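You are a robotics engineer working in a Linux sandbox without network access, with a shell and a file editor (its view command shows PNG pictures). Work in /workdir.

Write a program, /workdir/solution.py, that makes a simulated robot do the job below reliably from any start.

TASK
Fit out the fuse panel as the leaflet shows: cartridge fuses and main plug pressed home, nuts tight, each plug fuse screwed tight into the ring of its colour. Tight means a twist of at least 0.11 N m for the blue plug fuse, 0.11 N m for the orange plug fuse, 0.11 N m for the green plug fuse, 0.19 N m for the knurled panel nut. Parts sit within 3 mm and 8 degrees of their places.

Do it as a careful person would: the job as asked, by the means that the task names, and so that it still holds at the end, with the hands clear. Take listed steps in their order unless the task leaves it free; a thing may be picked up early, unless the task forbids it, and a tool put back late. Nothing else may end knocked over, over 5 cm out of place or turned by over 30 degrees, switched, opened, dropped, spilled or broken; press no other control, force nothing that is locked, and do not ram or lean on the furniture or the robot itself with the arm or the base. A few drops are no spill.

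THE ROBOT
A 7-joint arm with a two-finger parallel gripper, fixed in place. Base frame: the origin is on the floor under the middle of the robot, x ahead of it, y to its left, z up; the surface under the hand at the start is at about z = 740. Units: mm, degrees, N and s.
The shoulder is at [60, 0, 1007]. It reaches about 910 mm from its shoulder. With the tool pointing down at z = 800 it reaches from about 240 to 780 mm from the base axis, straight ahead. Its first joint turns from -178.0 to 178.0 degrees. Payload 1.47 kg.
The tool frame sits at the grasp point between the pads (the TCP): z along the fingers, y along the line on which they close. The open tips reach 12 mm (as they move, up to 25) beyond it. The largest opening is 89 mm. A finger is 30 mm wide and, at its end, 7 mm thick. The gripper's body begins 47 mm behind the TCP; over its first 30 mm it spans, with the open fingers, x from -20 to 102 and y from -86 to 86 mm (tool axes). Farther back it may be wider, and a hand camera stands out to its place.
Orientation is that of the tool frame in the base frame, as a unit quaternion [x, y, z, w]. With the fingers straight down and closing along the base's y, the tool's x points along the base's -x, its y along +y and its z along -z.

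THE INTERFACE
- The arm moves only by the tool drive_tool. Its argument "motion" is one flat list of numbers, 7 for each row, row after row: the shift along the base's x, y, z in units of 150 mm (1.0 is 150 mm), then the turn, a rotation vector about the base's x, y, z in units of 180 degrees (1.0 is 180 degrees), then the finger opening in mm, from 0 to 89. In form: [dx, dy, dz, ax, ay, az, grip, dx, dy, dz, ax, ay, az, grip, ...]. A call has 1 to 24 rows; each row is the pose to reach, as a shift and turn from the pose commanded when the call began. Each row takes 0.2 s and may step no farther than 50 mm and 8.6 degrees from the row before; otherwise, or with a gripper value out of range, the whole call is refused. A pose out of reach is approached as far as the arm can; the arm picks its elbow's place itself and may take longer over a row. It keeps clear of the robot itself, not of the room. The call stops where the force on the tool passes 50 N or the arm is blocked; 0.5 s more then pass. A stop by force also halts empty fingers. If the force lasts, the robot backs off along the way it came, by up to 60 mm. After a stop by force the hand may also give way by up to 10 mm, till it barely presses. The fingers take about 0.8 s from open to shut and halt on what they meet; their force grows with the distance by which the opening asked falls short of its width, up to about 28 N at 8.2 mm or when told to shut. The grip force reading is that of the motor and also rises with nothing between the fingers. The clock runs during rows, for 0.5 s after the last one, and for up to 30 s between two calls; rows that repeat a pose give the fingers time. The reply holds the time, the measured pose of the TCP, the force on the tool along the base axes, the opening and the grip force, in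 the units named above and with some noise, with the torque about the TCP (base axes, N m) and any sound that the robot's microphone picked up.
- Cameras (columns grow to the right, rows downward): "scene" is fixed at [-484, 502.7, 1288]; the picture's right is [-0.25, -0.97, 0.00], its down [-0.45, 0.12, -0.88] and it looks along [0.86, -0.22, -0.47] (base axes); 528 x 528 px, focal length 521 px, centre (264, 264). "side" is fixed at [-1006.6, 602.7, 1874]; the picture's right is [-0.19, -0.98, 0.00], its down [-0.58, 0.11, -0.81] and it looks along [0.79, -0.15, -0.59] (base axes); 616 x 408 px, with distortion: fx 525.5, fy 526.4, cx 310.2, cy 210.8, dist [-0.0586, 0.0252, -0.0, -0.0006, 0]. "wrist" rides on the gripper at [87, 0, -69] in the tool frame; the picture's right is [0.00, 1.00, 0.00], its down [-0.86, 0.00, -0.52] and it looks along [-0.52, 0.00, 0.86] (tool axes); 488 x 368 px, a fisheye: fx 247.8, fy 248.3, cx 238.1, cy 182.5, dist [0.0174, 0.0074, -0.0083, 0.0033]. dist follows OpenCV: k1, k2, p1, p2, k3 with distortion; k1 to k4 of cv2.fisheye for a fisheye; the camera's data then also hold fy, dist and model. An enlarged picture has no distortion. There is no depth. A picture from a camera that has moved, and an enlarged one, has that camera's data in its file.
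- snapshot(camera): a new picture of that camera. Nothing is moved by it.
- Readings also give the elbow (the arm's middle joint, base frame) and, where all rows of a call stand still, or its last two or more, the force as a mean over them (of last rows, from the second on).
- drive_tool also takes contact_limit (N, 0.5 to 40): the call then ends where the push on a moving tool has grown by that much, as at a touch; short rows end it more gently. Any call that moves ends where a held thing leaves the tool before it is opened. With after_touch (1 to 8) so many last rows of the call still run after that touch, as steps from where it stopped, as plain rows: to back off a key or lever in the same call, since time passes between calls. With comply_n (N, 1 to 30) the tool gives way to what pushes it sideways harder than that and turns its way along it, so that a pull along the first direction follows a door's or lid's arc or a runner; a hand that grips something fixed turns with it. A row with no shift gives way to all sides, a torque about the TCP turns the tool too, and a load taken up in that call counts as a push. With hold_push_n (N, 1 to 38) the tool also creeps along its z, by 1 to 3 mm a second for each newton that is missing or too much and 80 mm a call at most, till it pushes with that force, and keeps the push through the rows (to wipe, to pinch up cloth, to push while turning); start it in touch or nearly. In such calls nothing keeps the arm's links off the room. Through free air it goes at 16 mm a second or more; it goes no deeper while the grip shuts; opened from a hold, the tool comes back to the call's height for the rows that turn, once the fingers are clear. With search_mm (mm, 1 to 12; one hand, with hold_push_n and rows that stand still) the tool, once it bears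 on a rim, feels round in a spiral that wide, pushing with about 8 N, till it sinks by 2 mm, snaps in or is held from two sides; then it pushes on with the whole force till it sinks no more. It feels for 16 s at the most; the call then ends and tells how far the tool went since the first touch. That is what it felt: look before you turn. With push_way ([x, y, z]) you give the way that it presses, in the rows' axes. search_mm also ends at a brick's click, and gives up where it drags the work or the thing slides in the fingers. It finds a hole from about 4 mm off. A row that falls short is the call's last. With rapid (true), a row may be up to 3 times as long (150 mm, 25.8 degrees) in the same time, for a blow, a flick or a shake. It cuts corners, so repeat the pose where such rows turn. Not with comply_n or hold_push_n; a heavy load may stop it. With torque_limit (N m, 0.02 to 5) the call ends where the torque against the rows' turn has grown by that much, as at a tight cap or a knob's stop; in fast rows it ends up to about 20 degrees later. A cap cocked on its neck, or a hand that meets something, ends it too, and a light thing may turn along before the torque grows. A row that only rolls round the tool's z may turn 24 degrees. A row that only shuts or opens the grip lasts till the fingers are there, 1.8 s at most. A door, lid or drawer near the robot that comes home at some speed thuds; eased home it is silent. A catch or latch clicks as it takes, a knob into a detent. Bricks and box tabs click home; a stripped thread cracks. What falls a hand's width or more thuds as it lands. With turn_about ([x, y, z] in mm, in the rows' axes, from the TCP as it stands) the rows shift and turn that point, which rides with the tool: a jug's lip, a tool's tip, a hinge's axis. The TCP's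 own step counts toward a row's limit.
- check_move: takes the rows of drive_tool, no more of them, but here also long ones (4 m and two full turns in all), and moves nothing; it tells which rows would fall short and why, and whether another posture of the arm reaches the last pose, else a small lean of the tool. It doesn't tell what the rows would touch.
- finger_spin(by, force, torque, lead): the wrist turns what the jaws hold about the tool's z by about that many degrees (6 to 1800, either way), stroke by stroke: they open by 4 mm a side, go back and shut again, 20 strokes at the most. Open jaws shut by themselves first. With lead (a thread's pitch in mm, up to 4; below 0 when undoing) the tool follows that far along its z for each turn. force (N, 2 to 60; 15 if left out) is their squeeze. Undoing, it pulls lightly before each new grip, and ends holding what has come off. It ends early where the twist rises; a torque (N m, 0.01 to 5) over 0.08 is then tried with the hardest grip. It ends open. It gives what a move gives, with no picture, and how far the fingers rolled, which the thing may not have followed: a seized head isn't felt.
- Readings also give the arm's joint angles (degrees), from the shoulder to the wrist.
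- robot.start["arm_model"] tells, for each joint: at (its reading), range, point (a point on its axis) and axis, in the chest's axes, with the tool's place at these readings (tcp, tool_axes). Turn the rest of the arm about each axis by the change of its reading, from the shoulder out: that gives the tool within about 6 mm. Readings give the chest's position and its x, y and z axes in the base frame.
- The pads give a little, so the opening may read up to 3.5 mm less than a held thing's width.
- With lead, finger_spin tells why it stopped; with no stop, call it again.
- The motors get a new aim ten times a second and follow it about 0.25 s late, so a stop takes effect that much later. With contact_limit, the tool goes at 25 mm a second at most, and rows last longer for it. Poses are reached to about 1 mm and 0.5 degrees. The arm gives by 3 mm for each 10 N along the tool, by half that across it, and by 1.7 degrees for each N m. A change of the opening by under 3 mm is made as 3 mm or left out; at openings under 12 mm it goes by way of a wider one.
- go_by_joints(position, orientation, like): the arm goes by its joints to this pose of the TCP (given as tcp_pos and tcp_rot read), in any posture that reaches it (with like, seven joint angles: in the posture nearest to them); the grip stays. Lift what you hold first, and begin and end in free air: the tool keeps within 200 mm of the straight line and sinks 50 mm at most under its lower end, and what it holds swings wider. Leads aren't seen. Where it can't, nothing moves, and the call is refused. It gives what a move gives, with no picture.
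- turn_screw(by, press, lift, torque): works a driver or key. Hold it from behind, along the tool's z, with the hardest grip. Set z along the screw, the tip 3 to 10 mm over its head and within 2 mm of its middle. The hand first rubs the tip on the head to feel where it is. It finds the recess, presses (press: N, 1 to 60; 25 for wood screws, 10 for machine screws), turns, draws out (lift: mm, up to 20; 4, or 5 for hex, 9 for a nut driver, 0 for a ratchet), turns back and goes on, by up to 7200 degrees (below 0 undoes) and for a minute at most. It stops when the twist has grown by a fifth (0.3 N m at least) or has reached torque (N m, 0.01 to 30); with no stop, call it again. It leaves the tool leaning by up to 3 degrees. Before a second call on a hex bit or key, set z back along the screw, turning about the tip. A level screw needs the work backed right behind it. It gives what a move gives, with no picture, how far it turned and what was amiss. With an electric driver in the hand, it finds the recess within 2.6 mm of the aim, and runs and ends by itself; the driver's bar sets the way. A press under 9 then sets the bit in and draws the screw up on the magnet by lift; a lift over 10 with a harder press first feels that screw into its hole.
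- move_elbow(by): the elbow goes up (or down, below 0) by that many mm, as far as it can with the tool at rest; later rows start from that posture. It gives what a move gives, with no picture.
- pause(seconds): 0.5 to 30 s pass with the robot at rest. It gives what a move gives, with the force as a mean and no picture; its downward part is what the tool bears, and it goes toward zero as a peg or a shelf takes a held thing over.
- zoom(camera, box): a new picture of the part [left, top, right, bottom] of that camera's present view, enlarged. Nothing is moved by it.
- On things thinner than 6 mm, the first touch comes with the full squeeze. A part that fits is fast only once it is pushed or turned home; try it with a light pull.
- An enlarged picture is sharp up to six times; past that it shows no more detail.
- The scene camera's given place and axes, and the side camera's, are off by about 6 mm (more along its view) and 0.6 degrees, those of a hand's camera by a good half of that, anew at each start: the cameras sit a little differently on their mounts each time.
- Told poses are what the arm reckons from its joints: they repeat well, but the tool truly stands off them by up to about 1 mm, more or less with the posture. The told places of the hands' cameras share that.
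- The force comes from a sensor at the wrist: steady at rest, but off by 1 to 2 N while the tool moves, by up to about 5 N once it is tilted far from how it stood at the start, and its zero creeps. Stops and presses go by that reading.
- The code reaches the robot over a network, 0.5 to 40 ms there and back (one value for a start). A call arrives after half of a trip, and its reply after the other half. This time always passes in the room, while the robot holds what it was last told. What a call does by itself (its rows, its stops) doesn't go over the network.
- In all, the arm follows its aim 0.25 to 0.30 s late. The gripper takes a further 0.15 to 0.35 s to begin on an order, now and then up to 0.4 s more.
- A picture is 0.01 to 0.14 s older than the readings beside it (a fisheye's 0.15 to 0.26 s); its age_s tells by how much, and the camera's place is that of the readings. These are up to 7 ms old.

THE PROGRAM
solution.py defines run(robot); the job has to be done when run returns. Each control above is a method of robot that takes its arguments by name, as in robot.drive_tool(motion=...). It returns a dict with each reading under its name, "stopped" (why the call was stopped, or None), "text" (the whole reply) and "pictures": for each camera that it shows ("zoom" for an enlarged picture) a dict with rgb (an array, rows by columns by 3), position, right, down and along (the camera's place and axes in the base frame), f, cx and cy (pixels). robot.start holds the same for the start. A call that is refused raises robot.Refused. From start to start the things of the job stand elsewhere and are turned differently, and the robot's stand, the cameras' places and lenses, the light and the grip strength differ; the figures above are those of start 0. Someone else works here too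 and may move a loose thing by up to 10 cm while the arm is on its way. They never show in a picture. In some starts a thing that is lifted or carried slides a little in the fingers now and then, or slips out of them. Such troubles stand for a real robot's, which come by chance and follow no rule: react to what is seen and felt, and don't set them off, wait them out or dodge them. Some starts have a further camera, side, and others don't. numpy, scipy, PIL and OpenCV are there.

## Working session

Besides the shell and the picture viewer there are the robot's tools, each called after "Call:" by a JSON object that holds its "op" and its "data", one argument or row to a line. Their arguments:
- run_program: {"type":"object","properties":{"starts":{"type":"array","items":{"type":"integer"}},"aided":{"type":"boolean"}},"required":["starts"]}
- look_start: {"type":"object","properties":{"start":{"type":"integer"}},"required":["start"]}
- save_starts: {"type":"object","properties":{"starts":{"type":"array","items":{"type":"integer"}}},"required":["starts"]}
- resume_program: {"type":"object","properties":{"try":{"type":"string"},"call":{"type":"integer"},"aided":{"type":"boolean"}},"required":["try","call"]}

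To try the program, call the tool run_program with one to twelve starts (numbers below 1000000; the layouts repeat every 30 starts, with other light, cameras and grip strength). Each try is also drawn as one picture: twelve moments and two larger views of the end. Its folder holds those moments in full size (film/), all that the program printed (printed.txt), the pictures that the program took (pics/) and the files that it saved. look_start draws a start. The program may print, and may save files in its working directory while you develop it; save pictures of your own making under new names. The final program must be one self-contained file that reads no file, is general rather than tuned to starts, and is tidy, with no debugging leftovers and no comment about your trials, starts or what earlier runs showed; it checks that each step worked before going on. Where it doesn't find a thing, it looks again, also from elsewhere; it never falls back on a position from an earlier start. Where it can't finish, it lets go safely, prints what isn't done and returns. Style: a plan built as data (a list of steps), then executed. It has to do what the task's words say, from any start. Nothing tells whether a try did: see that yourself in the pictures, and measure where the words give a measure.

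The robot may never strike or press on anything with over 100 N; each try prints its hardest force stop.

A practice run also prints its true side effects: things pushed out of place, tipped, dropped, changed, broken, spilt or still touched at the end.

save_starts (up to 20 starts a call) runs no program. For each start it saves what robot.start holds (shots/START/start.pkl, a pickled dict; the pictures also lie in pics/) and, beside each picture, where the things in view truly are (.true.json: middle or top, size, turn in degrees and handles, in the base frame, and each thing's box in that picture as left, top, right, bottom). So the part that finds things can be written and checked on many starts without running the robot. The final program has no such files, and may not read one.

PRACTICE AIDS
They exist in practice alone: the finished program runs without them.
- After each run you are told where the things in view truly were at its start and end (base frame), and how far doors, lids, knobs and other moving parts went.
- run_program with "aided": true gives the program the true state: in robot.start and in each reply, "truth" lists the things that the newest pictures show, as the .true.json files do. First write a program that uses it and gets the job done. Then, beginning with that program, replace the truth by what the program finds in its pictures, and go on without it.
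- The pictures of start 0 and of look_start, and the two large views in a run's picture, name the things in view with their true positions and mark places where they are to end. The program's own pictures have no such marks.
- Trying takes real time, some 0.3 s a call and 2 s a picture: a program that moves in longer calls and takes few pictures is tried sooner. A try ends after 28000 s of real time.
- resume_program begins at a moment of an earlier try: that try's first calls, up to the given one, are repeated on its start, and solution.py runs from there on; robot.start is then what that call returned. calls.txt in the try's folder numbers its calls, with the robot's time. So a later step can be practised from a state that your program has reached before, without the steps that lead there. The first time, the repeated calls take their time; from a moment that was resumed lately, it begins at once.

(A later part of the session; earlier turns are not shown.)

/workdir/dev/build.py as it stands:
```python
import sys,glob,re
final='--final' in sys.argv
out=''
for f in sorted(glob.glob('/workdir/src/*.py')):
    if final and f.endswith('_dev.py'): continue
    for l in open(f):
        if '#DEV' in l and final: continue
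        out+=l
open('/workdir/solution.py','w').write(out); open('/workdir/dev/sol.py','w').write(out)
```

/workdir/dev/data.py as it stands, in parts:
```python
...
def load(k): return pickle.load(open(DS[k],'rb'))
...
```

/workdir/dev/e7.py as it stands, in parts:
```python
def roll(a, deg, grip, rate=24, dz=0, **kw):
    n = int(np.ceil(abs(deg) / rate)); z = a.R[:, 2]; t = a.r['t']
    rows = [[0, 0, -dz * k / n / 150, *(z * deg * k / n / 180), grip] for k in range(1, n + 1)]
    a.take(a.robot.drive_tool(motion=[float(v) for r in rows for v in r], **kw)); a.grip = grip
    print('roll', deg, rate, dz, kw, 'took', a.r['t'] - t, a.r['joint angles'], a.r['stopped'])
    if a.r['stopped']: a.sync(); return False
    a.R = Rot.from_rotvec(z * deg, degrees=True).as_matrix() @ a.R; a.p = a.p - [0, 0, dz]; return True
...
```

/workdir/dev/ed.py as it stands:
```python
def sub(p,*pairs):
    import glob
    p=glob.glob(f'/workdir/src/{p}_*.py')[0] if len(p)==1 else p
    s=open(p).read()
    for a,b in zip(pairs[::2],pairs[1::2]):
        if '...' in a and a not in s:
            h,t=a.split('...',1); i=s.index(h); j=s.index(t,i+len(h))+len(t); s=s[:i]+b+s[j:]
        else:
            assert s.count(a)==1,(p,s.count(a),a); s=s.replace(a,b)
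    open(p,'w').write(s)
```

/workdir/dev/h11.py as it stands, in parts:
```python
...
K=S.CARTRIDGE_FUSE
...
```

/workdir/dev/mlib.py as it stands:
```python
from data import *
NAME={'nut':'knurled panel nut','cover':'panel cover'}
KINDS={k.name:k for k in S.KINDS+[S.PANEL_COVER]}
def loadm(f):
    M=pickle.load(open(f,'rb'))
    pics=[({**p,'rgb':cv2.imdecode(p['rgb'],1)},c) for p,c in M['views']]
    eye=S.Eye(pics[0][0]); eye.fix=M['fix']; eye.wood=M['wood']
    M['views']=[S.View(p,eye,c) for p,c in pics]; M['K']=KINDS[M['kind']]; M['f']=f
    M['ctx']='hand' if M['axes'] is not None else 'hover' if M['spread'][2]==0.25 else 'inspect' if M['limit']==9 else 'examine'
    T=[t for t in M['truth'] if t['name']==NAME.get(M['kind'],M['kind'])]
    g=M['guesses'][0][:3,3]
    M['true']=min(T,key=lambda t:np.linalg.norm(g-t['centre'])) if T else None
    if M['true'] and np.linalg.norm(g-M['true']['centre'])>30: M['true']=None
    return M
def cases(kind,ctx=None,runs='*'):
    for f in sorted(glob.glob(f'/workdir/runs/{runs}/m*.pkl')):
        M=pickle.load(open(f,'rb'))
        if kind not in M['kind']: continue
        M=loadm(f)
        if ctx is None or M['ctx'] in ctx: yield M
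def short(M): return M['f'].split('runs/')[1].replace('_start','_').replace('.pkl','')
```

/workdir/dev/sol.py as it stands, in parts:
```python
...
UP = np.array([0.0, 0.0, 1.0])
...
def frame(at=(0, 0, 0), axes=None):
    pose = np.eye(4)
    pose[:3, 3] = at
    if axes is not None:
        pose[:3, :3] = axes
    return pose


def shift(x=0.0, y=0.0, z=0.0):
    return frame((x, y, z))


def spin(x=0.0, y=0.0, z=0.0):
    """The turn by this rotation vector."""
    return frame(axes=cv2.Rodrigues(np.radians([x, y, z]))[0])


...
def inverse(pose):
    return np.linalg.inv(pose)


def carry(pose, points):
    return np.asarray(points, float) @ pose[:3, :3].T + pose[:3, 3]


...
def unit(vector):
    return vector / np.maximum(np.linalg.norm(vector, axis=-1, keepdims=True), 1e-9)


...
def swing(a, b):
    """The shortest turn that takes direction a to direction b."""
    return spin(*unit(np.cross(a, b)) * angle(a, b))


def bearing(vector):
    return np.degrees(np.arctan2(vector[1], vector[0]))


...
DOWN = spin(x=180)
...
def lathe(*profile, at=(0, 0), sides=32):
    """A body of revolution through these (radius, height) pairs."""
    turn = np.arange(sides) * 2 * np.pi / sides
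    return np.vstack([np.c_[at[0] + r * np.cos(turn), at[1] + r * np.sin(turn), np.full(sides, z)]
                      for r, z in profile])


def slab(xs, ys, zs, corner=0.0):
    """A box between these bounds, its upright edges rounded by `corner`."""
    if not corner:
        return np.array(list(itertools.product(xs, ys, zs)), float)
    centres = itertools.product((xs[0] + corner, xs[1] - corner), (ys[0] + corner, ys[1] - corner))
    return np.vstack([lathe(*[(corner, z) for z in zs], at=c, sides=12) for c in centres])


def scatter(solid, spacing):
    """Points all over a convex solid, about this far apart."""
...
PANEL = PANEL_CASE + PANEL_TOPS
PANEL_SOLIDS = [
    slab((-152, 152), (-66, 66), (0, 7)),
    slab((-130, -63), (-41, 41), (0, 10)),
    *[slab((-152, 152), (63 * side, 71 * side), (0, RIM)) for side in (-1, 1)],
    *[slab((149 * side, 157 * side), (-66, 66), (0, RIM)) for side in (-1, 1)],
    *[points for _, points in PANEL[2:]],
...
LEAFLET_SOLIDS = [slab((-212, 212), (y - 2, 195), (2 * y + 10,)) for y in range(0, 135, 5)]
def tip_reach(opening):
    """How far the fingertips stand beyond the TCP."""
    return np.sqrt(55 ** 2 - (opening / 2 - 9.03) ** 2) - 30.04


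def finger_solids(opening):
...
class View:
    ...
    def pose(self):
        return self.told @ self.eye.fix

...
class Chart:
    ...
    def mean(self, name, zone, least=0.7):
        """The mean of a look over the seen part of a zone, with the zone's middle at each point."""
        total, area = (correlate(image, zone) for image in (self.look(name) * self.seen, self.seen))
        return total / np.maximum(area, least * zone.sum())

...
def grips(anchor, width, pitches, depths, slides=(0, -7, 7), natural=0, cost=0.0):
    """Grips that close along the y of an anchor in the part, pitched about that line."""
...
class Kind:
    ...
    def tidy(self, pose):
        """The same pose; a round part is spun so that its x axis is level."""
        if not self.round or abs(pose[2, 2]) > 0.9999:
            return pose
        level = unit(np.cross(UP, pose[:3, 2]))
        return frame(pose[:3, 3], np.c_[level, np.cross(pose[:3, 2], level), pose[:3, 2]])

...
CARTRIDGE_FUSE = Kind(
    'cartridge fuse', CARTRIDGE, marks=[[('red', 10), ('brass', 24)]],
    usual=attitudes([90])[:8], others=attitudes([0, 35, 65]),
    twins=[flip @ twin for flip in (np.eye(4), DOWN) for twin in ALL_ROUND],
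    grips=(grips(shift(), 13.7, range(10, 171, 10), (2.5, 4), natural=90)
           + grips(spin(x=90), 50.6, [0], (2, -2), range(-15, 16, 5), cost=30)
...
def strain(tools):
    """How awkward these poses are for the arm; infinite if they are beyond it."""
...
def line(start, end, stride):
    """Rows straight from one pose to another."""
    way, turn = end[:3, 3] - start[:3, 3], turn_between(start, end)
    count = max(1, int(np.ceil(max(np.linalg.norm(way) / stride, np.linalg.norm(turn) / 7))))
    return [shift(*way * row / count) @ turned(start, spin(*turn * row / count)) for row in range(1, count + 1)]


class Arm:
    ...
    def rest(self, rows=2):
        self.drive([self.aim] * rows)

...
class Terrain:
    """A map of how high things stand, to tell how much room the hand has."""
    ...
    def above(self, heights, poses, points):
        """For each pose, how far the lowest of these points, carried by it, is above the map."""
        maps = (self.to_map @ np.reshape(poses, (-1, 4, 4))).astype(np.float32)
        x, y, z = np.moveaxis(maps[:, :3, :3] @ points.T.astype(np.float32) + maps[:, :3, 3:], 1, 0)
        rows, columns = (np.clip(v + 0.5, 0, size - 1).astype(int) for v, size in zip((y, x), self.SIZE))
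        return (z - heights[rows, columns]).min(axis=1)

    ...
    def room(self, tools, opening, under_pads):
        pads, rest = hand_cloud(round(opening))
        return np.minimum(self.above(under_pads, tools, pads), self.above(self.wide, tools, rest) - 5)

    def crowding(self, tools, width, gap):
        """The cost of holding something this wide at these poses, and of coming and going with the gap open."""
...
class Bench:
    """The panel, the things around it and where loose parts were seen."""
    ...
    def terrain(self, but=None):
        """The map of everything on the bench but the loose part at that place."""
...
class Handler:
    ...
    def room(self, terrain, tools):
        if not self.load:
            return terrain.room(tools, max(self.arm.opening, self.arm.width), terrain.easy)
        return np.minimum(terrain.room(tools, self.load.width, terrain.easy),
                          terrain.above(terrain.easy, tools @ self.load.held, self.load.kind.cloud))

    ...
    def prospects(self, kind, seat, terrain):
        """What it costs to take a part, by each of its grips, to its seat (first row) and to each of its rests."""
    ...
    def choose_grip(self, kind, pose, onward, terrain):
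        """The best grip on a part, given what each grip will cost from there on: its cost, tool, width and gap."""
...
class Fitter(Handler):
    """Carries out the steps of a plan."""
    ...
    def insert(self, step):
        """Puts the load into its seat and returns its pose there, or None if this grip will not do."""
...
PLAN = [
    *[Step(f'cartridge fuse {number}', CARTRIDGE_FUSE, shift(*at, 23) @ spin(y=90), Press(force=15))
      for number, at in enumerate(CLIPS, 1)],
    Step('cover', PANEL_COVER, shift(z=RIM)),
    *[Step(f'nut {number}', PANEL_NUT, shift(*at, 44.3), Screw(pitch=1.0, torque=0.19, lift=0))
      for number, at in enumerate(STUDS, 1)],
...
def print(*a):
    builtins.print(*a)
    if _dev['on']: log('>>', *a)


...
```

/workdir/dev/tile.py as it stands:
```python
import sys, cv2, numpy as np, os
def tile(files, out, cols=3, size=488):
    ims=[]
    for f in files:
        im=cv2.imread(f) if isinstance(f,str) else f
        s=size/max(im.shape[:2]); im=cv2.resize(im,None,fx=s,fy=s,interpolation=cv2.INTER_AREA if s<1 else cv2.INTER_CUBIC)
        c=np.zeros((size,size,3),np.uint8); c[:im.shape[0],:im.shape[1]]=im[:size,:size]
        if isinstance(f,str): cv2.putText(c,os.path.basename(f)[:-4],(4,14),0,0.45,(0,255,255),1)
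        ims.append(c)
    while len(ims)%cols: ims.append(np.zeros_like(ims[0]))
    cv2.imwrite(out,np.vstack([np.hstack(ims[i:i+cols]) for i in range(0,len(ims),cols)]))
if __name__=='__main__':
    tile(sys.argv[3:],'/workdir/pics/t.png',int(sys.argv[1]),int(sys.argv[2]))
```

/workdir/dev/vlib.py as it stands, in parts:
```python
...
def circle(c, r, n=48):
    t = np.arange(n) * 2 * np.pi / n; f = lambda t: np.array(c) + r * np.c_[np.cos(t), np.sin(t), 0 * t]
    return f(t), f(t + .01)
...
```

```bash
cd /workdir; sed -n 75,162p src/f_bench.py; ls runs/028_start32/pics | tail -12; python3 -c "import mujoco" ; python3 -c "import pybullet"; python3 -c "import numba"
```

```text
        leaflet, _ = refine(LEAFLET, leaflet, views, (10, 10, 0.01, 0.01, 0.01, 2), (12, 8, 4, 2))
        unseen = carry(self.panel, slab((-900, 600), (250, 700), (300,)))
        self.tall = [unseen, carry(wall, slab((0, 400), (-700, 700), (900,))),
                     *[carry(leaflet, solid) for solid in LEAFLET_SOLIDS]]
        self.screens = [carry(leaflet, LEAFLET_BODY)]
        log('wall', distance, slope, 'leaflet', six(inverse(self.panel) @ leaflet))  #DEV

    def map_things(self, views):
        """Finds the low things that the hand has to keep clear of."""
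        for name, shape, sign, height, headings in (
                ('board', BOARD, BOARD_SIGN, 21, range(-30, 31, 5)),
                ('block', BLOCK, standing_on(None, BLOCK, 15), 22, range(-42, 45, 7)),
                ('carton', CARTON, standing_on('wood', CARTON, 15), 19, range(-90, 90, 12))):
            score, pose = best_match([self.chart(views, height)], sign, headings)
            guesses = [pose @ shift(z=-height)] if score > 0.25 else []
            guesses += [self.things[name][1]] if name in self.things else []
            if guesses:
                pose, fit = max((refine(shape, guess, views, LEVEL, (12, 8, 5, 3, 2)) for guess in guesses),
                                key=lambda entry: entry[1])
                if fit > 0.5 or name not in self.things:
                    self.things[name] = (shape, pose)
                log(name, score, fit, six(inverse(self.panel) @ pose))  #DEV

    def find_cover(self, views):
        """Finds the loose cover, on the bench, on the case or leaning against it."""
        sign = standing_on(None, COVER_PLATE, 18)
        score, pose = max((best_match([self.chart(views, height, 5)], sign, range(0, 360, 8))
                           for height in (3, 22, COVER_TOP + 8)), key=lambda entry: entry[0])
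        pose, fit = max((refine(COVER, pose @ spin(x=tilt) @ shift(z=-3), views, (8, 8, 20, 6, 6, 5),
                                (12, 9, 6, 4, 2, 1.5)) for tilt in (0, -20, 20)), key=lambda entry: entry[1])
        self.cover = pose if fit > 0.4 else None
        log('cover', score, fit, six(inverse(self.panel) @ pose))  #DEV

    def spot_parts(self, views):
        """Lists the places that look like loose parts. What a surer kind explains counts for less."""
        taken = [(kind, (self.panel @ pose)[:3, 3]) for kind, pose in self.fitted.values()]
        self.sightings = []
        for kind in KINDS:
            chart = self.chart(views, 0.7 * kind.stature + 5, 2.5)
            others = [sighting.point for sighting in self.sightings if sighting.contrast > 0.2]
            for rank, marks in enumerate(kind.marks):
                for contrast, point in sorted(chart.blobs(marks), key=lambda blob: -blob[0])[:6]:
                    known = [at for other, at in taken if other is kind or at[2] > BENCH + COVER_TOP]
                    known += [sighting.point for sighting in self.sightings if sighting.kind is kind]
                    if not near(point, known, 24) and carry(inverse(self.panel), point)[0] > -540:
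                        doubt = (rank + within_outline(point, self.panel) + near(point, others, 24)
                                 + 2 * near(point, self.barren, 15))
                        self.sightings.append(Sighting(kind, point, contrast * 0.3 ** doubt))
        log('sightings', [(s.kind.name[:5], round(float(s.contrast), 2), *carry(inverse(self.panel), s.point)[:2].round().astype(int).tolist()) for s in self.sightings if s.contrast > .12])  #DEV

    def map_spots(self, views):
        """Lists the places where a part might be set down."""
        chart = self.chart(views, 0)
        wood = chart.mean('wood', np.ones((17, 17)))
        x, y, _ = np.moveaxis(carry(inverse(self.panel), chart.points[::5, ::5]), 2, 0)
        chosen = (x > -410) & (x < 340) & (y > -180) & (y < 95)
        self.spots = [(self.panel @ shift(*at), share)
                      for *at, share in zip(x[chosen], y[chosen], wood[::5, ::5][chosen])]

    def is_fitted(self, point):
        return any(np.linalg.norm(carry(self.panel, pose[:3, 3]) - point) < 12 for _, pose in self.fitted.values())

    def forget(self, point):
        self.sightings = [sighting for sighting in self.sightings if not near(sighting.point, [point], 28)]

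    def terrain(self, but=None):
        """The map of everything on the bench but the loose part at that place."""
        solids = self.tall + [carry(self.panel, solid) for solid in PANEL_SOLIDS]
        solids += [carry(pose, points) for shape, pose in self.things.values() for _, points in shape]
        placed = [(kind, self.panel @ pose) for kind, pose in self.fitted.values()]
        if self.cover is not None and (but is None or not near(but, [self.cover[:3, 3]], 20)):
            placed.append((PANEL_COVER, self.cover))
        solids += [carry(pose, points) for kind, pose in placed for _, points in kind.shape]
        floor = Terrain(self.panel, solids)
        loose = [lathe((seen.kind.marks[0][0][1] + 5, floor.rest_point(seen.point, seen.kind)[2] + seen.kind.stature / 2),
                       at=seen.point[:2], sides=12) for seen in self.sightings
                 if seen.contrast > 0.12 and not within_outline(seen.point, self.panel)
                 and (but is None or not near(but, [seen.point], 28))]
        return Terrain(self.panel, solids, loose)


def within_outline(point, pose):
    """Whether the point lies over the panel, or the cover, at this pose."""
    return bool(np.all(np.abs(carry(inverse(pose), point)[:2]) < (152, 66)))


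def near(point, others, distance):
    return any(np.hypot(*(point - other)[:2]) < distance for other in others)
260_wrist.json
260_wrist.png
265_zoom.json
265_zoom.png
267_zoom.json
267_zoom.png
268_wrist.json
268_wrist.png
270_zoom.json
270_zoom.png
272_zoom.json
272_zoom.pngTraceback (most recent call last):
  File "<string>", line 1, in <module>
    import pybullet
ModuleNotFoundError: No module named 'pybullet'
Traceback (most recent call last):
  File "<string>", line 1, in <module>
    import numba
ModuleNotFoundError: No module named 'numba'
```

View /workdir/runs/028_start32/d020_206_panel.jpg

```text
read_image /workdir/runs/028_start32/d020_206_panel.jpg failed: ret.returncode=1, ret.stderr=b'convert: the picture is 4880x736 pixels; each side may be at most 4096\n'
```

```bash
cd /workdir; python3 -c "import mujoco; print(mujoco.__version__)"; python3 dev/tile.py 2 600 runs/028_start32/pics/265_zoom.png runs/028_start32/pics/267_zoom.png
```

```text
3.10.0
```

View /workdir/pics/t.png

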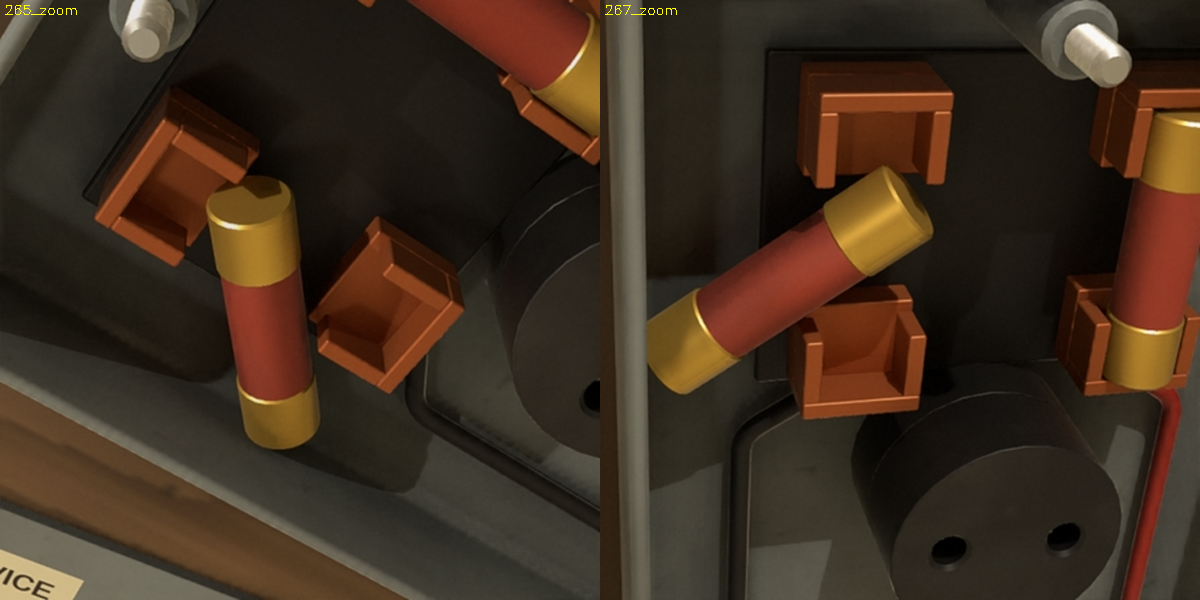

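```bash
cd /workdir/dev; cat > pm.py <<'EOF'
"""My own rough model of the open case (from measured dimensions), to see how a dropped cartridge may come to rest."""
import mujoco, numpy as np
from scipy.spatial.transform import Rotation as Rot
def box(xs,ys,zs):
    c=[(a+b)/2000 for a,b in (xs,ys,zs)]; h=[abs(a-b)/2000 for a,b in (xs,ys,zs)]
    return '<geom type="box" pos="%f %f %f" size="%f %f %f"/>'%(*c,*h)
def cyl(at,r,zs): return '<geom type="cylinder" pos="%f %f %f" size="%f %f"/>'%(at[0]/1e3,at[1]/1e3,sum(zs)/2e3,r/1e3,(zs[1]-zs[0])/2e3)
def model(first=False,hand=False):
    g=[box((-152,152),(-66,66),(-5,7)),box((-130,-63),(-41,41),(0,10)),box((11,114),(-58,58),(0,15)),cyl((-45,0),22,(0,36))]
    for s in (-1,1):
        g+=[box((-152,152),(63*s,66*s),(0,34)),box((149.3*s,152*s),(-66,66),(0,34)),cyl((137*s,0),6,(0,34)),cyl((137*s,0),3.2,(0,45.5))]
        for y in (26.1,-26.1):
            X=lambda a,b:(-96.6+s*a,-96.6+s*b)
            g+=[box(X(14,29),(y-10.1,y+10.1),(0,15.5)),box(X(26,29),(y-10.1,y+10.1),(0,25.5))]
            g+=[box(X(17,26),(y+t*6.3,y+t*10.1),(0,25.5)) for t in (-1,1)]
    for at in [(35,32),(90,32),(35,-32),(90,-32)]: g.append(cyl(at,18.7,(0,36)))
    if first: g.append('<geom type="cylinder" fromto="-.1219 .0261 .023 -.0713 .0261 .023" size=".0068"/>')
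    H=''
    if hand:
        fing=lambda s:f'''<body name="f{s}"><joint name="j{s}" type="slide" axis="0 {s} 0" range="0 .045" damping="60" armature=".3"/>
          <geom class="pad" type="box" pos="0 {s*.0035} -.019" size=".015 .0035 .019"/><geom class="pad" friction=".4" priority="2" type="box" pos="0 {s*.0085} -.023" size=".015 .005 .015"/></body>'''
        H=f'''<body name="aim" mocap="true" pos="0 0 .3"><body name="dummy"/></body>
        <body name="hand" pos="0 0 .3" gravcomp="1"><joint name="hx" type="slide" axis="1 0 0"/><joint name="hy" type="slide" axis="0 1 0"/><joint name="hz" type="slide" axis="0 0 1"/>
        <inertial pos="0 0 0" mass="2" diaginertia=".01 .01 .01"/>{fing(1)}{fing(-1)}</body>'''
    xml=f'''<mujoco><option timestep=".001" cone="elliptic" impratio="5" integrator="implicitfast"><flag multiccd="enable"/></option>
    <default><geom friction=".5 .005 .0001" solref=".004 1" condim="6"/><default class="pad"><geom friction="1 .003 .0001" priority="1" condim="4" mass=".02"/></default></default>
    <worldbody><geom type="plane" size="2 2 .1"/>{''.join(g)}
    <body name="c"><freejoint/><geom type="cylinder" size=".0068 .0253" mass=".02"/></body>{H}</worldbody>
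    {'<equality><joint joint1="j1" joint2="j-1" solref=".003 1"/></equality><contact><exclude body1="f1" body2="f-1"/></contact>' if hand else ''}</mujoco>'''
    return mujoco.MjModel.from_xml_string(xml)
def getpose(d):
    P=np.eye(4); P[:3,3]=d.qpos[:3]*1e3; P[:3,:3]=Rot.from_quat(np.roll(d.qpos[3:7],-1)).as_matrix(); return P
def setpose(d,P):
    d.qpos[:3]=P[:3,3]/1e3; d.qpos[3:7]=np.roll(Rot.from_matrix(P[:3,:3]).as_quat(),1)
if __name__=='__main__':
    import pickle,time
    rng=np.random.default_rng(0); out=[]; M=[model(False),model(True)]; t0=time.time()
    while len(out)<400:
        k=int(rng.integers(2)); m=M[k]; d=mujoco.MjData(m)
        a=np.array([-250,(-57,-104)[k]]); b=np.array([-96.6,(26.1,-26.1)[k]])
        u=min(1,rng.uniform(.5,1.2)); p=a+(b-a)*u+rng.normal(0,2,2); v=(b-a)/np.linalg.norm(b-a)*rng.uniform(0,.16)*(u<1)
        yaw=rng.normal(0,4) if rng.random()<.6 else rng.uniform(0,180)*min(1,(1-u)*4+.1)*rng.choice([-1,1])
        P=np.eye(4); P[:3,3]=*p,rng.uniform(50,62); P[:3,:3]=Rot.from_euler('yz',[90+rng.normal(0,6),yaw],degrees=True).as_matrix()
        setpose(d,P); d.qvel[:2]=v+rng.normal(0,.03,2); d.qvel[3:6]=rng.normal(0,3,3)
        mujoco.mj_step(m,d,2500)
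        Q=getpose(d)
        if abs(Q[0,3])<156 and abs(Q[1,3])<70: out.append((k,Q))
    pickle.dump(out,open('rests.pkl','wb')); print(time.time()-t0)
EOF
python3 pm.py; grep -n "choose_grip" *.py | grep -v "^sol" | head; sed -n 1,40p h13.py
```

```text
25.2092866897583
h11.py:19:        c,tool,w,g=h.choose_grip(K,pose,on,T)
h12.py:14:            c,tool,w,g=h.choose_grip(K,pose,on,T); s+=f' {x}:'+(f'{c:.0f}/{w:.0f}/{g}' if np.isfinite(c) else '-')
h14.py:9:print(on[:,-3:]); print(h.choose_grip(K,pose,on.min(0),T))
h6.py:12:    c,tool,w,g=h.choose_grip(K,pose,on,T)
h6.py:20:            c,tool,w,g=h.choose_grip(K,way[-1]@pose,on,T)
from mlib import *
import re
rows=[]
for f in sorted(glob.glob('/workdir/runs/0[12][0-9]_*/m*.pkl')):
    if int(f.split('runs/')[1][:3])<13: continue
    M=pickle.load(open(f,'rb'))
    if M['axes'] is None or len(M['guesses'])>1 or M['kind']=='cover': continue
    M=loadm(f)
    if not M['true']: continue
    g=M['guesses'][0]; t=np.array(M['true']['centre'])
    p1,fit=S.refine(M['shape'],g,M['views'],M['spread'],(3,2.5,2,1.2,0.7,0.5),True,M['axes'])
    p2,q=S.recognise(M['shape'],M['guesses'],M['views'],9,M['spread'],M['axes'])
    rows.append((short(M),M['kind'][:6],np.linalg.norm(g[:3,3]-t),np.linalg.norm(p1[:3,3]-t),fit,S.apart(p1,g),np.linalg.norm(p2[:3,3]-t),q))
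pickle.dump(rows,open('/tmp/h13.pkl','wb'))
print(len(rows))
for r in rows:
    if r[6]>2.2: print(r[0],r[1],'guess %.1f | direct err %.1f fit %.2f moved %.1f | recog err %.1f q %.2f'%r[2:])
```

```bash
cd /workdir/dev; cat h11.py; cat > n1.py <<'EOF'
import sys,pickle,time; sys.path.insert(0,'/workdir/dev')
import numpy as np, cv2
from sol import *
import sol
class A: stance=np.zeros(6)
def setup(k,panel=shift(499,385,740)@spin(z=-45)):
    h=Fitter.__new__(Fitter); h.arm=A(); h.bad_grips=[]; h.load=None
    h.bench=B=Bench(panel); B.tall=[carry(panel@shift(0,136),s) for s in LEAFLET_SOLIDS]
    if k: B.fitted['1']=(CARTRIDGE_FUSE,PLAN[0].seat)
    T=B.terrain(); on=h.prospects(CARTRIDGE_FUSE,panel@PLAN[k].seat,T).min(0)
    return h,T,on
def plot(rows,f='/workdir/pics/t.png'):
    s=7; im=np.full((150*s,170*s,3),255,np.uint8); px=lambda p:(int((p[0]+165)*s),int((75-p[1])*s))
    for so in PANEL_SOLIDS:
        cv2.polylines(im,[cv2.convexHull(np.array([px(p) for p in so]))],True,(150,150,150),1)
    for Q,c in rows:
        a,b=carry(Q,((0,0,-25),(0,0,25))); cv2.line(im,px(a),px(b),c,2 if c[2]>200 else 1,cv2.LINE_AA)
        if abs(a[2]-b[2])>8: cv2.circle(im,px(a if a[2]>b[2] else b),int(2+abs(a[2]-b[2])/8),c,-1)
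    cv2.imwrite(f,im)
def channel(Q):
    e=carry(Q,((0,0,-25),(0,0,25))); return 40<abs(e[:,1].mean())<60 and np.ptp(e[:,0])>=40
if __name__=='__main__':
    R=pickle.load(open('rests.pkl','rb')); S=[setup(0),setup(1)]; K=CARTRIDGE_FUSE; res=[]
    for k,Q in R:
        h,T,on=S[k]; c,tool,w,g=h.choose_grip(K,K.tidy(h.bench.panel@Q),on,T); res.append(c)
    res=np.array(res); ch=np.array([channel(Q) for _,Q in R])
    print('grip',np.isfinite(res).mean(),'channel',(~np.isfinite(res)&ch).mean(),'none',(~np.isfinite(res)&~ch).mean())
    pickle.dump(res,open('/tmp/res.pkl','wb'))
    plot([(Q,(0,160,0) if np.isfinite(c) else (200,120,0) if channel(Q) else (0,0,255)) for (k,Q),c in zip(R,res)])
EOF
time python3 n1.py
```

```text
from mlib import *
from z1 import ZOO,pose_of
K=S.CARTRIDGE_FUSE
class Stop(Exception): pass
class A:
    stance=np.zeros(6)
    def fingers(s,o): raise Stop
for run in sys.argv[1:]:
    d=f'/workdir/runs/{run}'
    views,Kp=loadkeep(sorted(glob.glob(d+'/k*_survey.pkl'))[0]); [v.cover.pop() for v in views]
    h=S.Fitter.__new__(S.Fitter); h.arm=A(); h.bad_grips=[]; h.bench=b=S.Bench(Kp['panel']); b.map_room(views); b.map_things(views)
    T=b.terrain(); on=h.prospects(K,b.panel@S.PLAN[0].seat,T).min(0); R=b.panel[:3,:3].T
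    cases={k:pose_of(c,dr) for k,(c,dr) in ZOO.items()}
    for x in range(-120,-10,18):
        for y in (50,-55): cases[f'side{x},{y}']=S.shift(x,y,14)@S.spin(y=90)
    msg=[]; S.log=lambda *a: msg.append(a)
    for k,p in cases.items():
        pose=K.tidy(b.panel@p); s=k
        c,tool,w,g=h.choose_grip(K,pose,on,T)
        if np.isfinite(c): s+=f' grip {c:.0f} w{w} g{g}'
        else:
            try: h.draw_out(pose,T); s+=' none'
            except Stop: m=msg[-1]; s+=f' push c{m[1]:.0f} way{m[2]:.0f} z{np.degrees(m[3])[:2].round()} at{m[5].round()}'
        print(s)
grip 0.8125 channel 0.0875 none 0.1
real	1m36.303s
user	1m29.843s
sys	0m6.567s
```

View /workdir/pics/t.png

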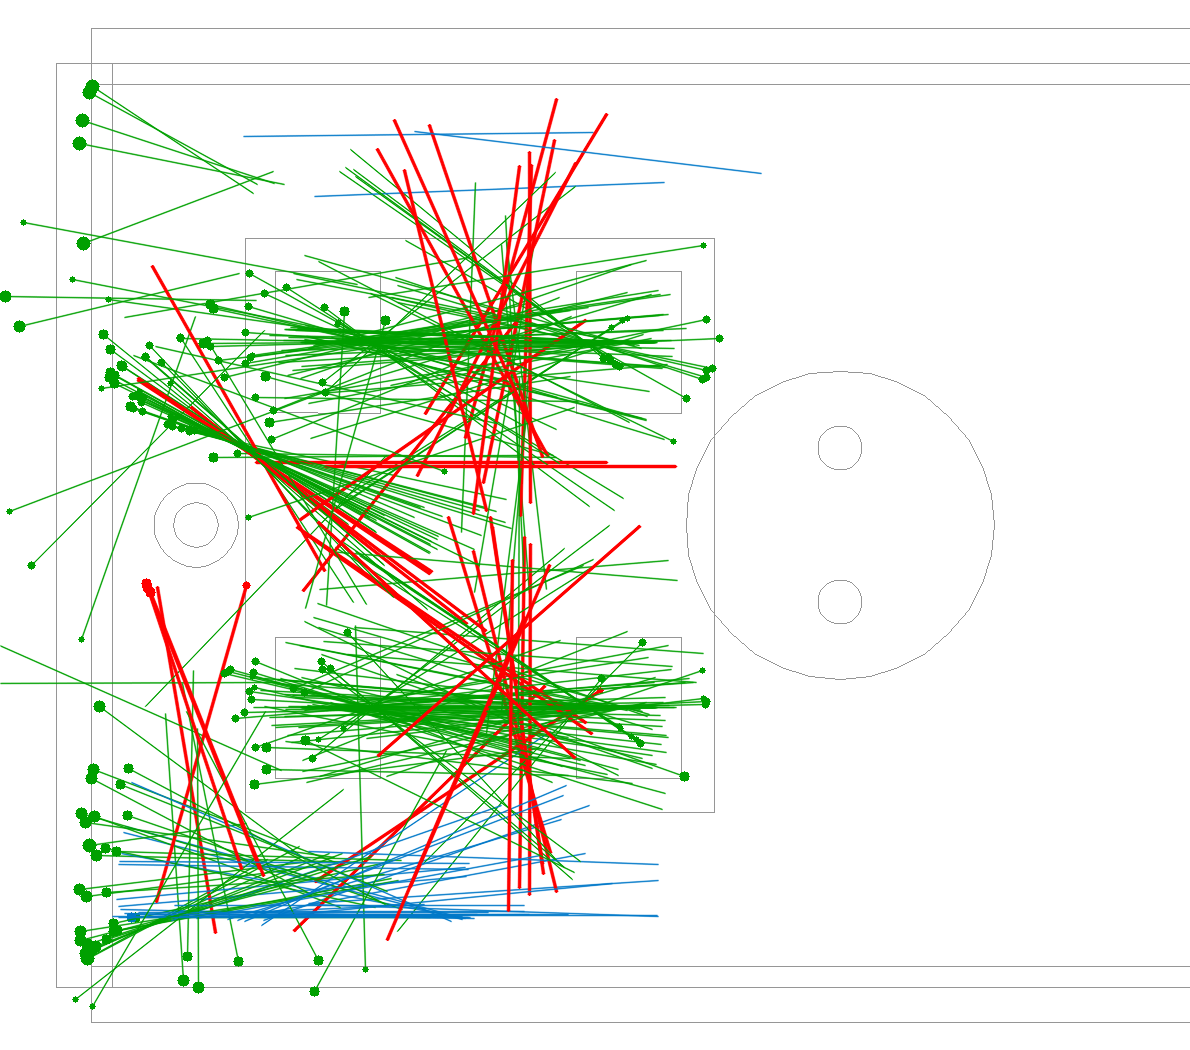

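```bash
cd /workdir/dev; python3 - <<'EOF'
s=open('pm.py').read()
s=s.replace('''<body name="aim" mocap="true" pos="0 0 .3"><body name="dummy"/></body>
        <body name="hand" pos="0 0 .3" gravcomp="1">''','''<body name="hand" pos="0 0 0" gravcomp="1">''')
s=s.replace('''range="0 .045" damping="60" armature=".3"''','''range="0 .045" damping="40" armature=".3"''')
s=s.replace('''</contact>' if hand''','''</contact><actuator><position joint="hx" kp="5000" kv="200"/><position joint="hy" kp="5000" kv="200"/><position joint="hz" kp="3000" kv="160"/><position joint="j1" kp="6800" forcerange="-28 28"/><position joint="j-1" kp="6800" forcerange="-28 28"/></actuator>' if hand''')
s=s.replace('<body name="f{s}">','<body name="f{s}" gravcomp="1">')
s=s.replace("if __name__=='__main__':",'''def tip(o): return np.sqrt(55**2-(o/2-9.03)**2)-30.04
class Sim:
    """The hand keeps one orientation; places are those of the TCP in the panel frame."""
    def __init__(s,k): s.m=model(bool(k),True); s.d=mujoco.MjData(s.m)
    def put(s,Q):
        mujoco.mj_resetData(s.m,s.d); setpose(s.d,Q); s.hand(np.diag([1.,-1,-1,1])+np.array([[0,0,0,0],[0,0,0,0],[0,0,0,300],[0,0,0,0]]),30)
    def hand(s,T,opening):
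        s.R=T[:3,:3]; s.m.body('hand').quat[:]=np.roll(Rot.from_matrix(s.R).as_quat(),1); s.aim=T[:3,3].copy(); s.o=opening
        s.d.qpos[10:12]=opening/2e3; s.set(); s.d.qpos[7:10]=s.d.ctrl[:3]; s.d.qvel[6:]=0; mujoco.mj_forward(s.m,s.d)
    @property
    def width(s): return s.d.qpos[10:12].sum()*1e3
    @property
    def at(s): return s.R@(s.d.qpos[7:10]*1e3-(0,0,tip(s.width)))
    @property
    def force(s): return -s.R@s.d.actuator_force[:3]
    @property
    def part(s): return getpose(s.d)
    def set(s): s.d.ctrl[:3]=(s.R.T@s.aim+(0,0,tip(s.width)))/1e3; s.d.ctrl[3:]=s.o/2e3
    def wait(s,t):
        for _ in range(int(t*50)): s.set(); mujoco.mj_step(s.m,s.d,20)
    def go(s,p,speed=20,limit=None):
        a=s.aim.copy(); n=max(1,int(np.linalg.norm(p-a)/speed*50)); f0=s.force
        for i in range(1,n+1):
            s.aim=a+(p-a)*i/n; s.wait(.02)
            if limit and np.linalg.norm(s.force-f0)>limit+1: s.aim=s.at; s.wait(.1); return False
        s.wait(.1); return True
    def fingers(s,o):
        a=s.o; n=max(1,int(abs(o-a)/100*50))
        for i in range(1,n+1): s.o=a+(o-a)*i/n; s.wait(.02)
        s.wait(.2)
    def grab(s,T,width,gap,slack=2.5):
        B=T.copy(); B[:3,3]-=35*T[:3,2]; s.hand(B,width+gap)
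        s.go(T[:3,3],25,4)
        if np.linalg.norm(s.at-T[:3,3])>slack: s.go(s.at-35*T[:3,2],50); return 'met'
        s.fingers(0); w=s.width
        if not -3.5<w-width<2.5: s.fingers(w+7); s.go(s.at-35*T[:3,2],50); return 'width'
        z=s.part[2,3]; p=s.part
        if not s.go(s.at+(0,0,36),25,9): s.fingers(w+7); s.go(s.at-35*T[:3,2],50); return 'stuck'
        s.wait(.3)
        if abs(s.width-width)>3.5 or s.part[2,3]<z+20: s.wait(.7); return 'lost'
        return 'ok'
if __name__=='__main__':''')
open('pm.py','w').write(s)
EOF
cat > n2.py <<'EOF'
from n1 import *
import pm, collections
R=pickle.load(open('rests.pkl','rb')); res=pickle.load(open('/tmp/res.pkl','rb')); S=[setup(0),setup(1)]; K=CARTRIDGE_FUSE
sims=[pm.Sim(0),pm.Sim(1)]; rng=np.random.default_rng(1); C=collections.Counter(); t0=time.time()
for i,((k,Q),c) in enumerate(zip(R,res)):
    if not np.isfinite(c) or c<40: continue
    h,T,on=S[k]; seen=shift(*rng.normal(0,.5,3))@Q
    c,tool,w,g=h.choose_grip(K,K.tidy(h.bench.panel@seen),on,T)
    if not np.isfinite(c): C['none']+=1; continue
    s=sims[k]; s.put(Q); r=s.grab(inverse(h.bench.panel)@tool,w,g); C[r,w]+=1
    if r!='ok': print(i,r,'%.0f'%c,w,g,Q[:3,3],Q[:3,2])
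print(C,time.time()-t0)
EOF
timeout 550 python3 n2.py
```

```text
14 width 44 13.7 16 [-110.69  -26.51   27.26] [ 0.87 -0.22 -0.44]
121 stuck 47 13.7 16 [-111.35   26.33   27.54] [ 0.87  0.21 -0.45]
122 width 69 13.7 16 [-85.1   25.7   26.48] [0.91 0.04 0.41]
124 width 47 13.7 16 [-106.35   23.37   26.1 ] [ 0.83 -0.39 -0.39]
128 stuck 53 13.7 16 [-85.7   27.08  26.26] [ 0.9  -0.19  0.4 ]
130 stuck 34 13.7 16 [-117.17   26.19   30.29] [ 0.88 -0.02 -0.47]
143 lost 88 13.7 8 [-136.08  -36.87   29.14] [ 0.59 -0.44 -0.68]
145 met 231 13.7 5 [-115.28    8.45   25.72] [ 0.91 -0.19 -0.37]
155 stuck 58 13.7 8 [-110.46  -26.6    27.2 ] [ 0.87 -0.24 -0.44]
165 width 69 13.7 16 [-86.59  27.24  26.03] [ 0.9  -0.21  0.39]
221 stuck 48 13.7 16 [-108.74  -25.67   26.64] [ 0.91  0.08 -0.41]
268 stuck 83 13.7 8 [-86.69  24.67  26.02] [0.9  0.19 0.39]
295 width 40 13.7 16 [-109.92   25.11   27.66] [ 0.78 -0.43 -0.46]
323 stuck 42 13.7 16 [-111.17  -26.37   27.42] [ 0.87 -0.2  -0.45]
362 width 39 13.7 16 [-107.3   -28.12   26.3 ] [ 0.85 -0.35 -0.4 ]
Counter({('ok', np.float64(13.7)): 106, ('ok', np.float64(50.6)): 66, ('stuck', np.float64(13.7)): 7, ('width', np.float64(13.7)): 6, 'none': 1, ('lost', np.float64(13.7)): 1, ('met', np.float64(13.7)): 1}) 58.71372318267822
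```

```bash
cd /workdir/dev; cat > n3.py <<'EOF'
from n1 import *
import pm, collections
R=pickle.load(open('rests.pkl','rb')); res=pickle.load(open('/tmp/res.pkl','rb')); K0=CARTRIDGE_FUSE
red=[(k,Q) for (k,Q),c in zip(R,res) if not np.isfinite(c) and not channel(Q)]
red.append((1,frame((-91.6,-39.6,18.3),swing(UP,unit(np.array([np.cos(np.radians(131)),np.sin(np.radians(131)),0.175])))[:3,:3])))
pickle.dump(red,open('/tmp/red.pkl','wb'))
S=[setup(0),setup(1)]; sims=[pm.Sim(0),pm.Sim(1)]
def trial(name,G):
    K=replace(K0,grips=G); rng=np.random.default_rng(1); out=''; t0=time.time()
    for k,Q in red:
        h,T,on=S[k]; seen=shift(*rng.normal(0,.5,3))@Q
        c,tool,w,g=h.choose_grip(K,K.tidy(h.bench.panel@seen),np.zeros(len(G)),T)
        if not np.isfinite(c): out+='.'; continue
        s=sims[k]; s.put(Q); r=s.grab(inverse(h.bench.panel)@shift(*rng.normal(0,.4,3))@tool,w,g); out+={'ok':'#'}.get(r,r[0])
    print('%-22s'%name,out,out.count('#'),len(out)-out.count('.'),'%.0fs'%(time.time()-t0),flush=True)
def corner(depth,alongs=range(-20,21,5),slides=(0,11,15),pitches=range(30,91,10)):
    return [g for a in alongs for g in grips(shift(z=a),13.7,pitches,(depth,),slides,natural=90,cost=10+abs(a)/2)]
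if __name__=='__main__':
    for d in (3,1.5,0,-1.5,-3): trial(f'corner {d}',corner(d))
    for d in (3,1.5,0,-1.5): trial(f'corner- {d}',corner(d,slides=(-15,-11,0,11,15),alongs=range(-24,25,4)))
EOF
timeout 570 python3 n3.py
```

```text
Traceback (most recent call last):
  File "/workdir/dev/n3.py", line 19, in <module>
    for d in (3,1.5,0,-1.5,-3): trial(f'corner {d}',corner(d))
                                ~~~~~^^^^^^^^^^^^^^^^^^^^^^^^^
  File "/workdir/dev/n3.py", line 15, in trial
    print('%-22s'%name,out,out.count('#'),len(out)-out.count('.'),'%.0fs'%(time.time()-t0),flush=True)
    ~~~~~^^^^^^^^^^^^^^^^^^^^^^^^^^^^^^^^^^^^^^^^^^^^^^^^^^^^^^^^^^^^^^^^^^^^^^^^^^^^^^^^^^^^^^^^^^^^^
TypeError: print() got an unexpected keyword argument 'flush'
```

```bash
cd /workdir/dev; sed -i 's/^import sol$/import sol\nfrom builtins import print/' n1.py; timeout 570 python3 n3.py
```

```text
corner 3               ....#..m..........#..##.#.#.#..#....###.. 11 12 8s
corner 1.5             #...#..##......#..#..##.#.#.#..ls..####.m 15 18 8s
corner 0               l..#lwl##l.....l..#..#l.l.#.##l#l..#ll#.w 11 24 9s
corner -1.5            w..ww.wwlm..m..#l.w..lw.w.#.wlllw..wwwl.w 2 25 9s
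corner -3              ww.wwwww#w..ww.#wml..ww.wwwwwww#w..wwww.w 3 31 9s
corner- 3              #...#mmm.......#..#..##.#.#.#.###...###.. 15 18 21s
corner- 1.5            l...#ml##......#..#..##.l.#.####s.m####.. 16 22 21s
corner- 0              l...#lwll...w..#..#..##.#.#.#l###..#wll.m 12 23 21s
corner- -1.5           w..wwwwllwm.ww.wwll..ww.lwlwlwwlw.lwwwl.w 0 32 22s
```

```bash
cd /workdir/dev; cat > n4.py <<'EOF'
from n1 import *
import pm, collections
red=pickle.load(open('/tmp/red.pkl','rb')); K=CARTRIDGE_FUSE
S=[setup(0),setup(1)]; sims=[pm.Sim(0),pm.Sim(1)]; rng=np.random.default_rng(0)
part=int(sys.argv[1]); out=[]
for n,(k,Q) in enumerate(red):
    if n%2!=part: continue
    h,T,on=S[k]; P=h.bench.panel; pose=K.tidy(P@Q)
    ax=pose[:3,2]; level=frame(pose[:3,3],spin(z=bearing(ax))[:3,:3])   # x along the axis, z up
    own=Terrain(P,[carry(pose,lathe((6.8,z),(6.8,z+4),sides=12)) for z in np.arange(-25.3,21.4,2)])
    N=60000
    al=rng.uniform(-24,24,N); sk=rng.uniform(-50,50,N); pit=rng.uniform(-50,50,N); roll=rng.uniform(-25,25,N)*(rng.random(N)<.5); dep=rng.uniform(1.5,5.5,N); lat=rng.uniform(-6,6,N); flip=rng.integers(2,size=N)*180
    Rm=(Rotation.from_euler('ZXY',np.c_[sk,roll,pit],degrees=True)).as_matrix()
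    cor=np.sign(pit)*rng.uniform(.6,1,N)*15*np.minimum(1,np.abs(pit)/10)
    A=np.tile(np.eye(4),(N,1,1)); A[:,:3,:3]=level[:3,:3]@Rm
    A[:,:3,3]=pose[:3,3]+al[:,None]*ax-dep[:,None]*UP+lat[:,None]*A[:,:3,1]-cor[:,None]*A[:,:3,0]
    tools=np.where(flip[:,None,None]>0,A@spin(z=180),A)@DOWN@shift(z=-tip_reach(13.7))
    ok=np.isfinite(strain(tools)); idx=np.where(ok)[0]
    idx=idx[T.room(tools[idx],13.7,T.bare)>.8]
    found=[]
    for gap in (6,10,16,24):
        if not len(idx): break
        c=T.crowding(tools[idx],13.7,gap); f=np.isfinite(c)
        if f.any():
            pads=np.vstack([scatter(s_,2) for s_ in finger_solids(13.7+gap)[:4]])
            j=idx[f]; j=j[(own.above(own.bare,tools[j],pads)>0)&(own.above(own.bare,tools[j]@shift(z=-8),pads)>0)]
            found+=[(i,gap) for i in j]
    rng.shuffle(found); r=''
    for i,gap in found[:24]:
        s=sims[k]; s.put(Q); e=s.grab(inverse(P)@shift(*rng.normal(0,.5,3))@tools[i],13.7,gap); r+={'ok':'#'}.get(e,e[0])
        out.append((n,e,al[i],sk[i],pit[i],roll[i],dep[i],lat[i],gap))
    print(n,k,Q[:3,3].round(),'%.0f'%bearing(Q[:3,2]),len(found),r,flush=True)
pickle.dump(out,open(f'/tmp/n4_{part}.pkl','wb'))
EOF
export OMP_NUM_THREADS=1; (timeout 570 python3 n4.py 0 > /tmp/a0 2>&1 & timeout 570 python3 n4.py 1 > /tmp/a1 2>&1; wait); cat /tmp/a0 /tmp/a1 | sort -n
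```

```text
0 1 [-90. -27.  17.] 89 0 
1 0 [-124.    7.   17.] -33 0 
2 1 [-138.  -34.   14.] -80 0 
3 1 [-105.  -40.   17.] 44 1 s
4 1 [-100.  -37.   19.] 34 16 sssswsss#slsw#ss
5 1 [-94. -23.  17.] -73 3 ###
6 1 [-89. -28.  17.] 90 0 
7 1 [-91. -25.  17.] 98 2 mm
8 0 [-90.  26.  17.] -92 0 
9 0 [-106.   10.   17.] -128 3 ssw
10 0 [-92.  37.  17.] 75 0 
11 1 [-103.    9.   17.] -0 0 
12 1 [-136.  -31.   22.] 74 3 www
13 0 [-118.    1.   17.] -38 3 wwl
14 0 [-99.  32.  17.] -61 0 
15 0 [-91.  30.  17.] 78 0 
16 0 [-116.   -0.   17.] -37 12 wllwwsllwwwl
17 1 [-91. -28.  17.] -76 0 
18 1 [-101.  -16.   20.] -35 355 sslssssssswslsssssswswss
19 1 [-94.   8.  17.] -0 0 
20 0 [-96.  33.  17.] -71 0 
21 1 [-102.  -14.   20.] -34 344 ssssswssswss#sslswsswsss
22 0 [-131.   15.   30.] -60 806 #llls##wslll#llll#wl#llw
23 0 [-91.  37.  17.] 59 1 s
24 0 [-89.  28.  17.] -90 0 
25 0 [-94.  29.  17.] 63 0 
26 1 [-91. -24.  17.] -81 1 #
27 0 [-124.    7.   17.] -34 0 
28 0 [-102.   15.   20.] 35 361 ssswsssswsssslsssssssswl
29 1 [-135.  -30.   25.] -68 25 swwlsllsw#wlwl#l#wlwwwws
30 0 [-101.   26.   17.] -77 8 ########
31 0 [-94.  26.  17.] 82 3 ###
32 1 [-137.  -29.   26.] -71 82 wlslswwsww#ws#slwwwlwl#l
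33 0 [-98.  35.  17.] 114 0 
34 1 [-96. -29.  17.] 67 0 
35 1 [-136.  -29.   26.] -68 73 lsww#slllw#wwsww#lll#ww#
36 1 [-92. -30.  17.] 89 0 
37 1 [-101.  -16.   20.] -43 181 ssslsssswlssssss#sswssss
38 1 [-92. -17.  20.] 41 165 l#sssssssssssssswsssswsl
39 1 [-100.  -36.   17.] 67 0 
40 1 [-92. -40.  18.] 131 41 mwwllswwlsllwlwlwlwwww#w
```

```bash
cd /workdir; cat > /tmp/e1.py <<'EOF'
import sys
sys.path.insert(0,'/workdir/dev')
from ed import sub
sub('b', """PANEL_CASE = [
""", """CLIP_BLOCKS = [[carry(shift(x, y) @ spin(z=turn), slab((inner, 29), (-10.1, 10.1), heights))
                for inner, heights in ((14, (10, 15)), (17, (25.5,)))] for x, y in CLIPS for turn in (0, 180)]
PANEL_CASE = [
""", """    *[('copper', carry(shift(x, y) @ spin(z=turn), np.vstack([slab((14, 29), (-10.1, 10.1), (10, 15)),
                                                              slab((17, 29), (-10.1, 10.1), (25.5,))])))
      for x, y in CLIPS for turn in (0, 180)],
""", """    *[('copper', np.vstack(blocks)) for blocks in CLIP_BLOCKS],
""", """    *[points for _, points in PANEL[2:]],
""", """    *[block for blocks in CLIP_BLOCKS for block in blocks],
    *[points for look, points in PANEL[2:] if look != 'copper'],
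""")
EOF
python3 /tmp/e1.py; python3 dev/build.py; cd dev; cat > n5.py <<'EOF'
from n1 import *
import pm, collections
red=pickle.load(open('/tmp/red.pkl','rb')); K0=CARTRIDGE_FUSE
S=[setup(0),setup(1)]; sims=[pm.Sim(0),pm.Sim(1)]
def trial(name,G):
    K=replace(K0,grips=G); rng=np.random.default_rng(1); out=''; t0=time.time()
    for k,Q in red:
        h,T,on=S[k]; seen=shift(*rng.normal(0,.5,3))@Q
        c,tool,w,g=h.choose_grip(K,K.tidy(h.bench.panel@seen),np.zeros(len(G)),T)
        if not np.isfinite(c): out+='.'; continue
        s=sims[k]; s.put(Q); r=s.grab(inverse(h.bench.panel)@shift(*rng.normal(0,.4,3))@tool,w,g); out+={'ok':'#'}.get(r,r[0])
    print('%-22s'%name,out,out.count('#'),len(out)-out.count('.'),'%.0fs'%(time.time()-t0),flush=True)
def corner(depth,alongs=range(-20,21,5),slides=(0,11,15),pitches=range(30,91,10)):
    return [g for a in alongs for g in grips(shift(z=a),13.7,pitches,(depth,),slides,natural=90,cost=10+abs(a)/2)]
trial('now',K0.grips)
for d in (3,2,1.2): trial(f'corner {d}',corner(d))
for d in (3,2,1.2): trial(f'corner15 {d}',corner(d,slides=(15,),alongs=range(-22,23,2)))
for d in (3,2,1.2): trial(f'corner15b {d}',corner(d,slides=(15,),alongs=range(-36,37,3),pitches=(40,50,60,70,80,85,90)))
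EOF
timeout 570 python3 n5.py
```

```text
now                    ........m.........#..#....m.#.##......... 5 7 10s
corner 3               ....#..m..........#..m#.#.#.#.##....###.m 11 14 8s
corner 2               m...#m###.........#..##.#.#.#####..s##m.m 16 21 9s
corner 1.2             #m..l#.##m......l.#..##.#.#.#####..s###.m 17 23 9s
corner15 3             ....##.##.........#..##...#.#.###..####.m 16 17 7s
corner15 2             #...##m##.........s..##.w.#.#####..s###.m 16 21 8s
corner15 1.2           #m..l#l##m.....####..##.l.#m####s..sm#l.w 16 27 9s
corner15b 3            #...#mm#w.w..m.www#..#w...#.#m##w..w###.m 12 25 10s
corner15b 2            mw..s#l##mw..w.www#..##...#w###lw..wm##wm 12 29 10s
corner15b 1.2          lw..l#l#wmw..w.www#..##..w#w###ww..w#l#ww 11 30 11s
```

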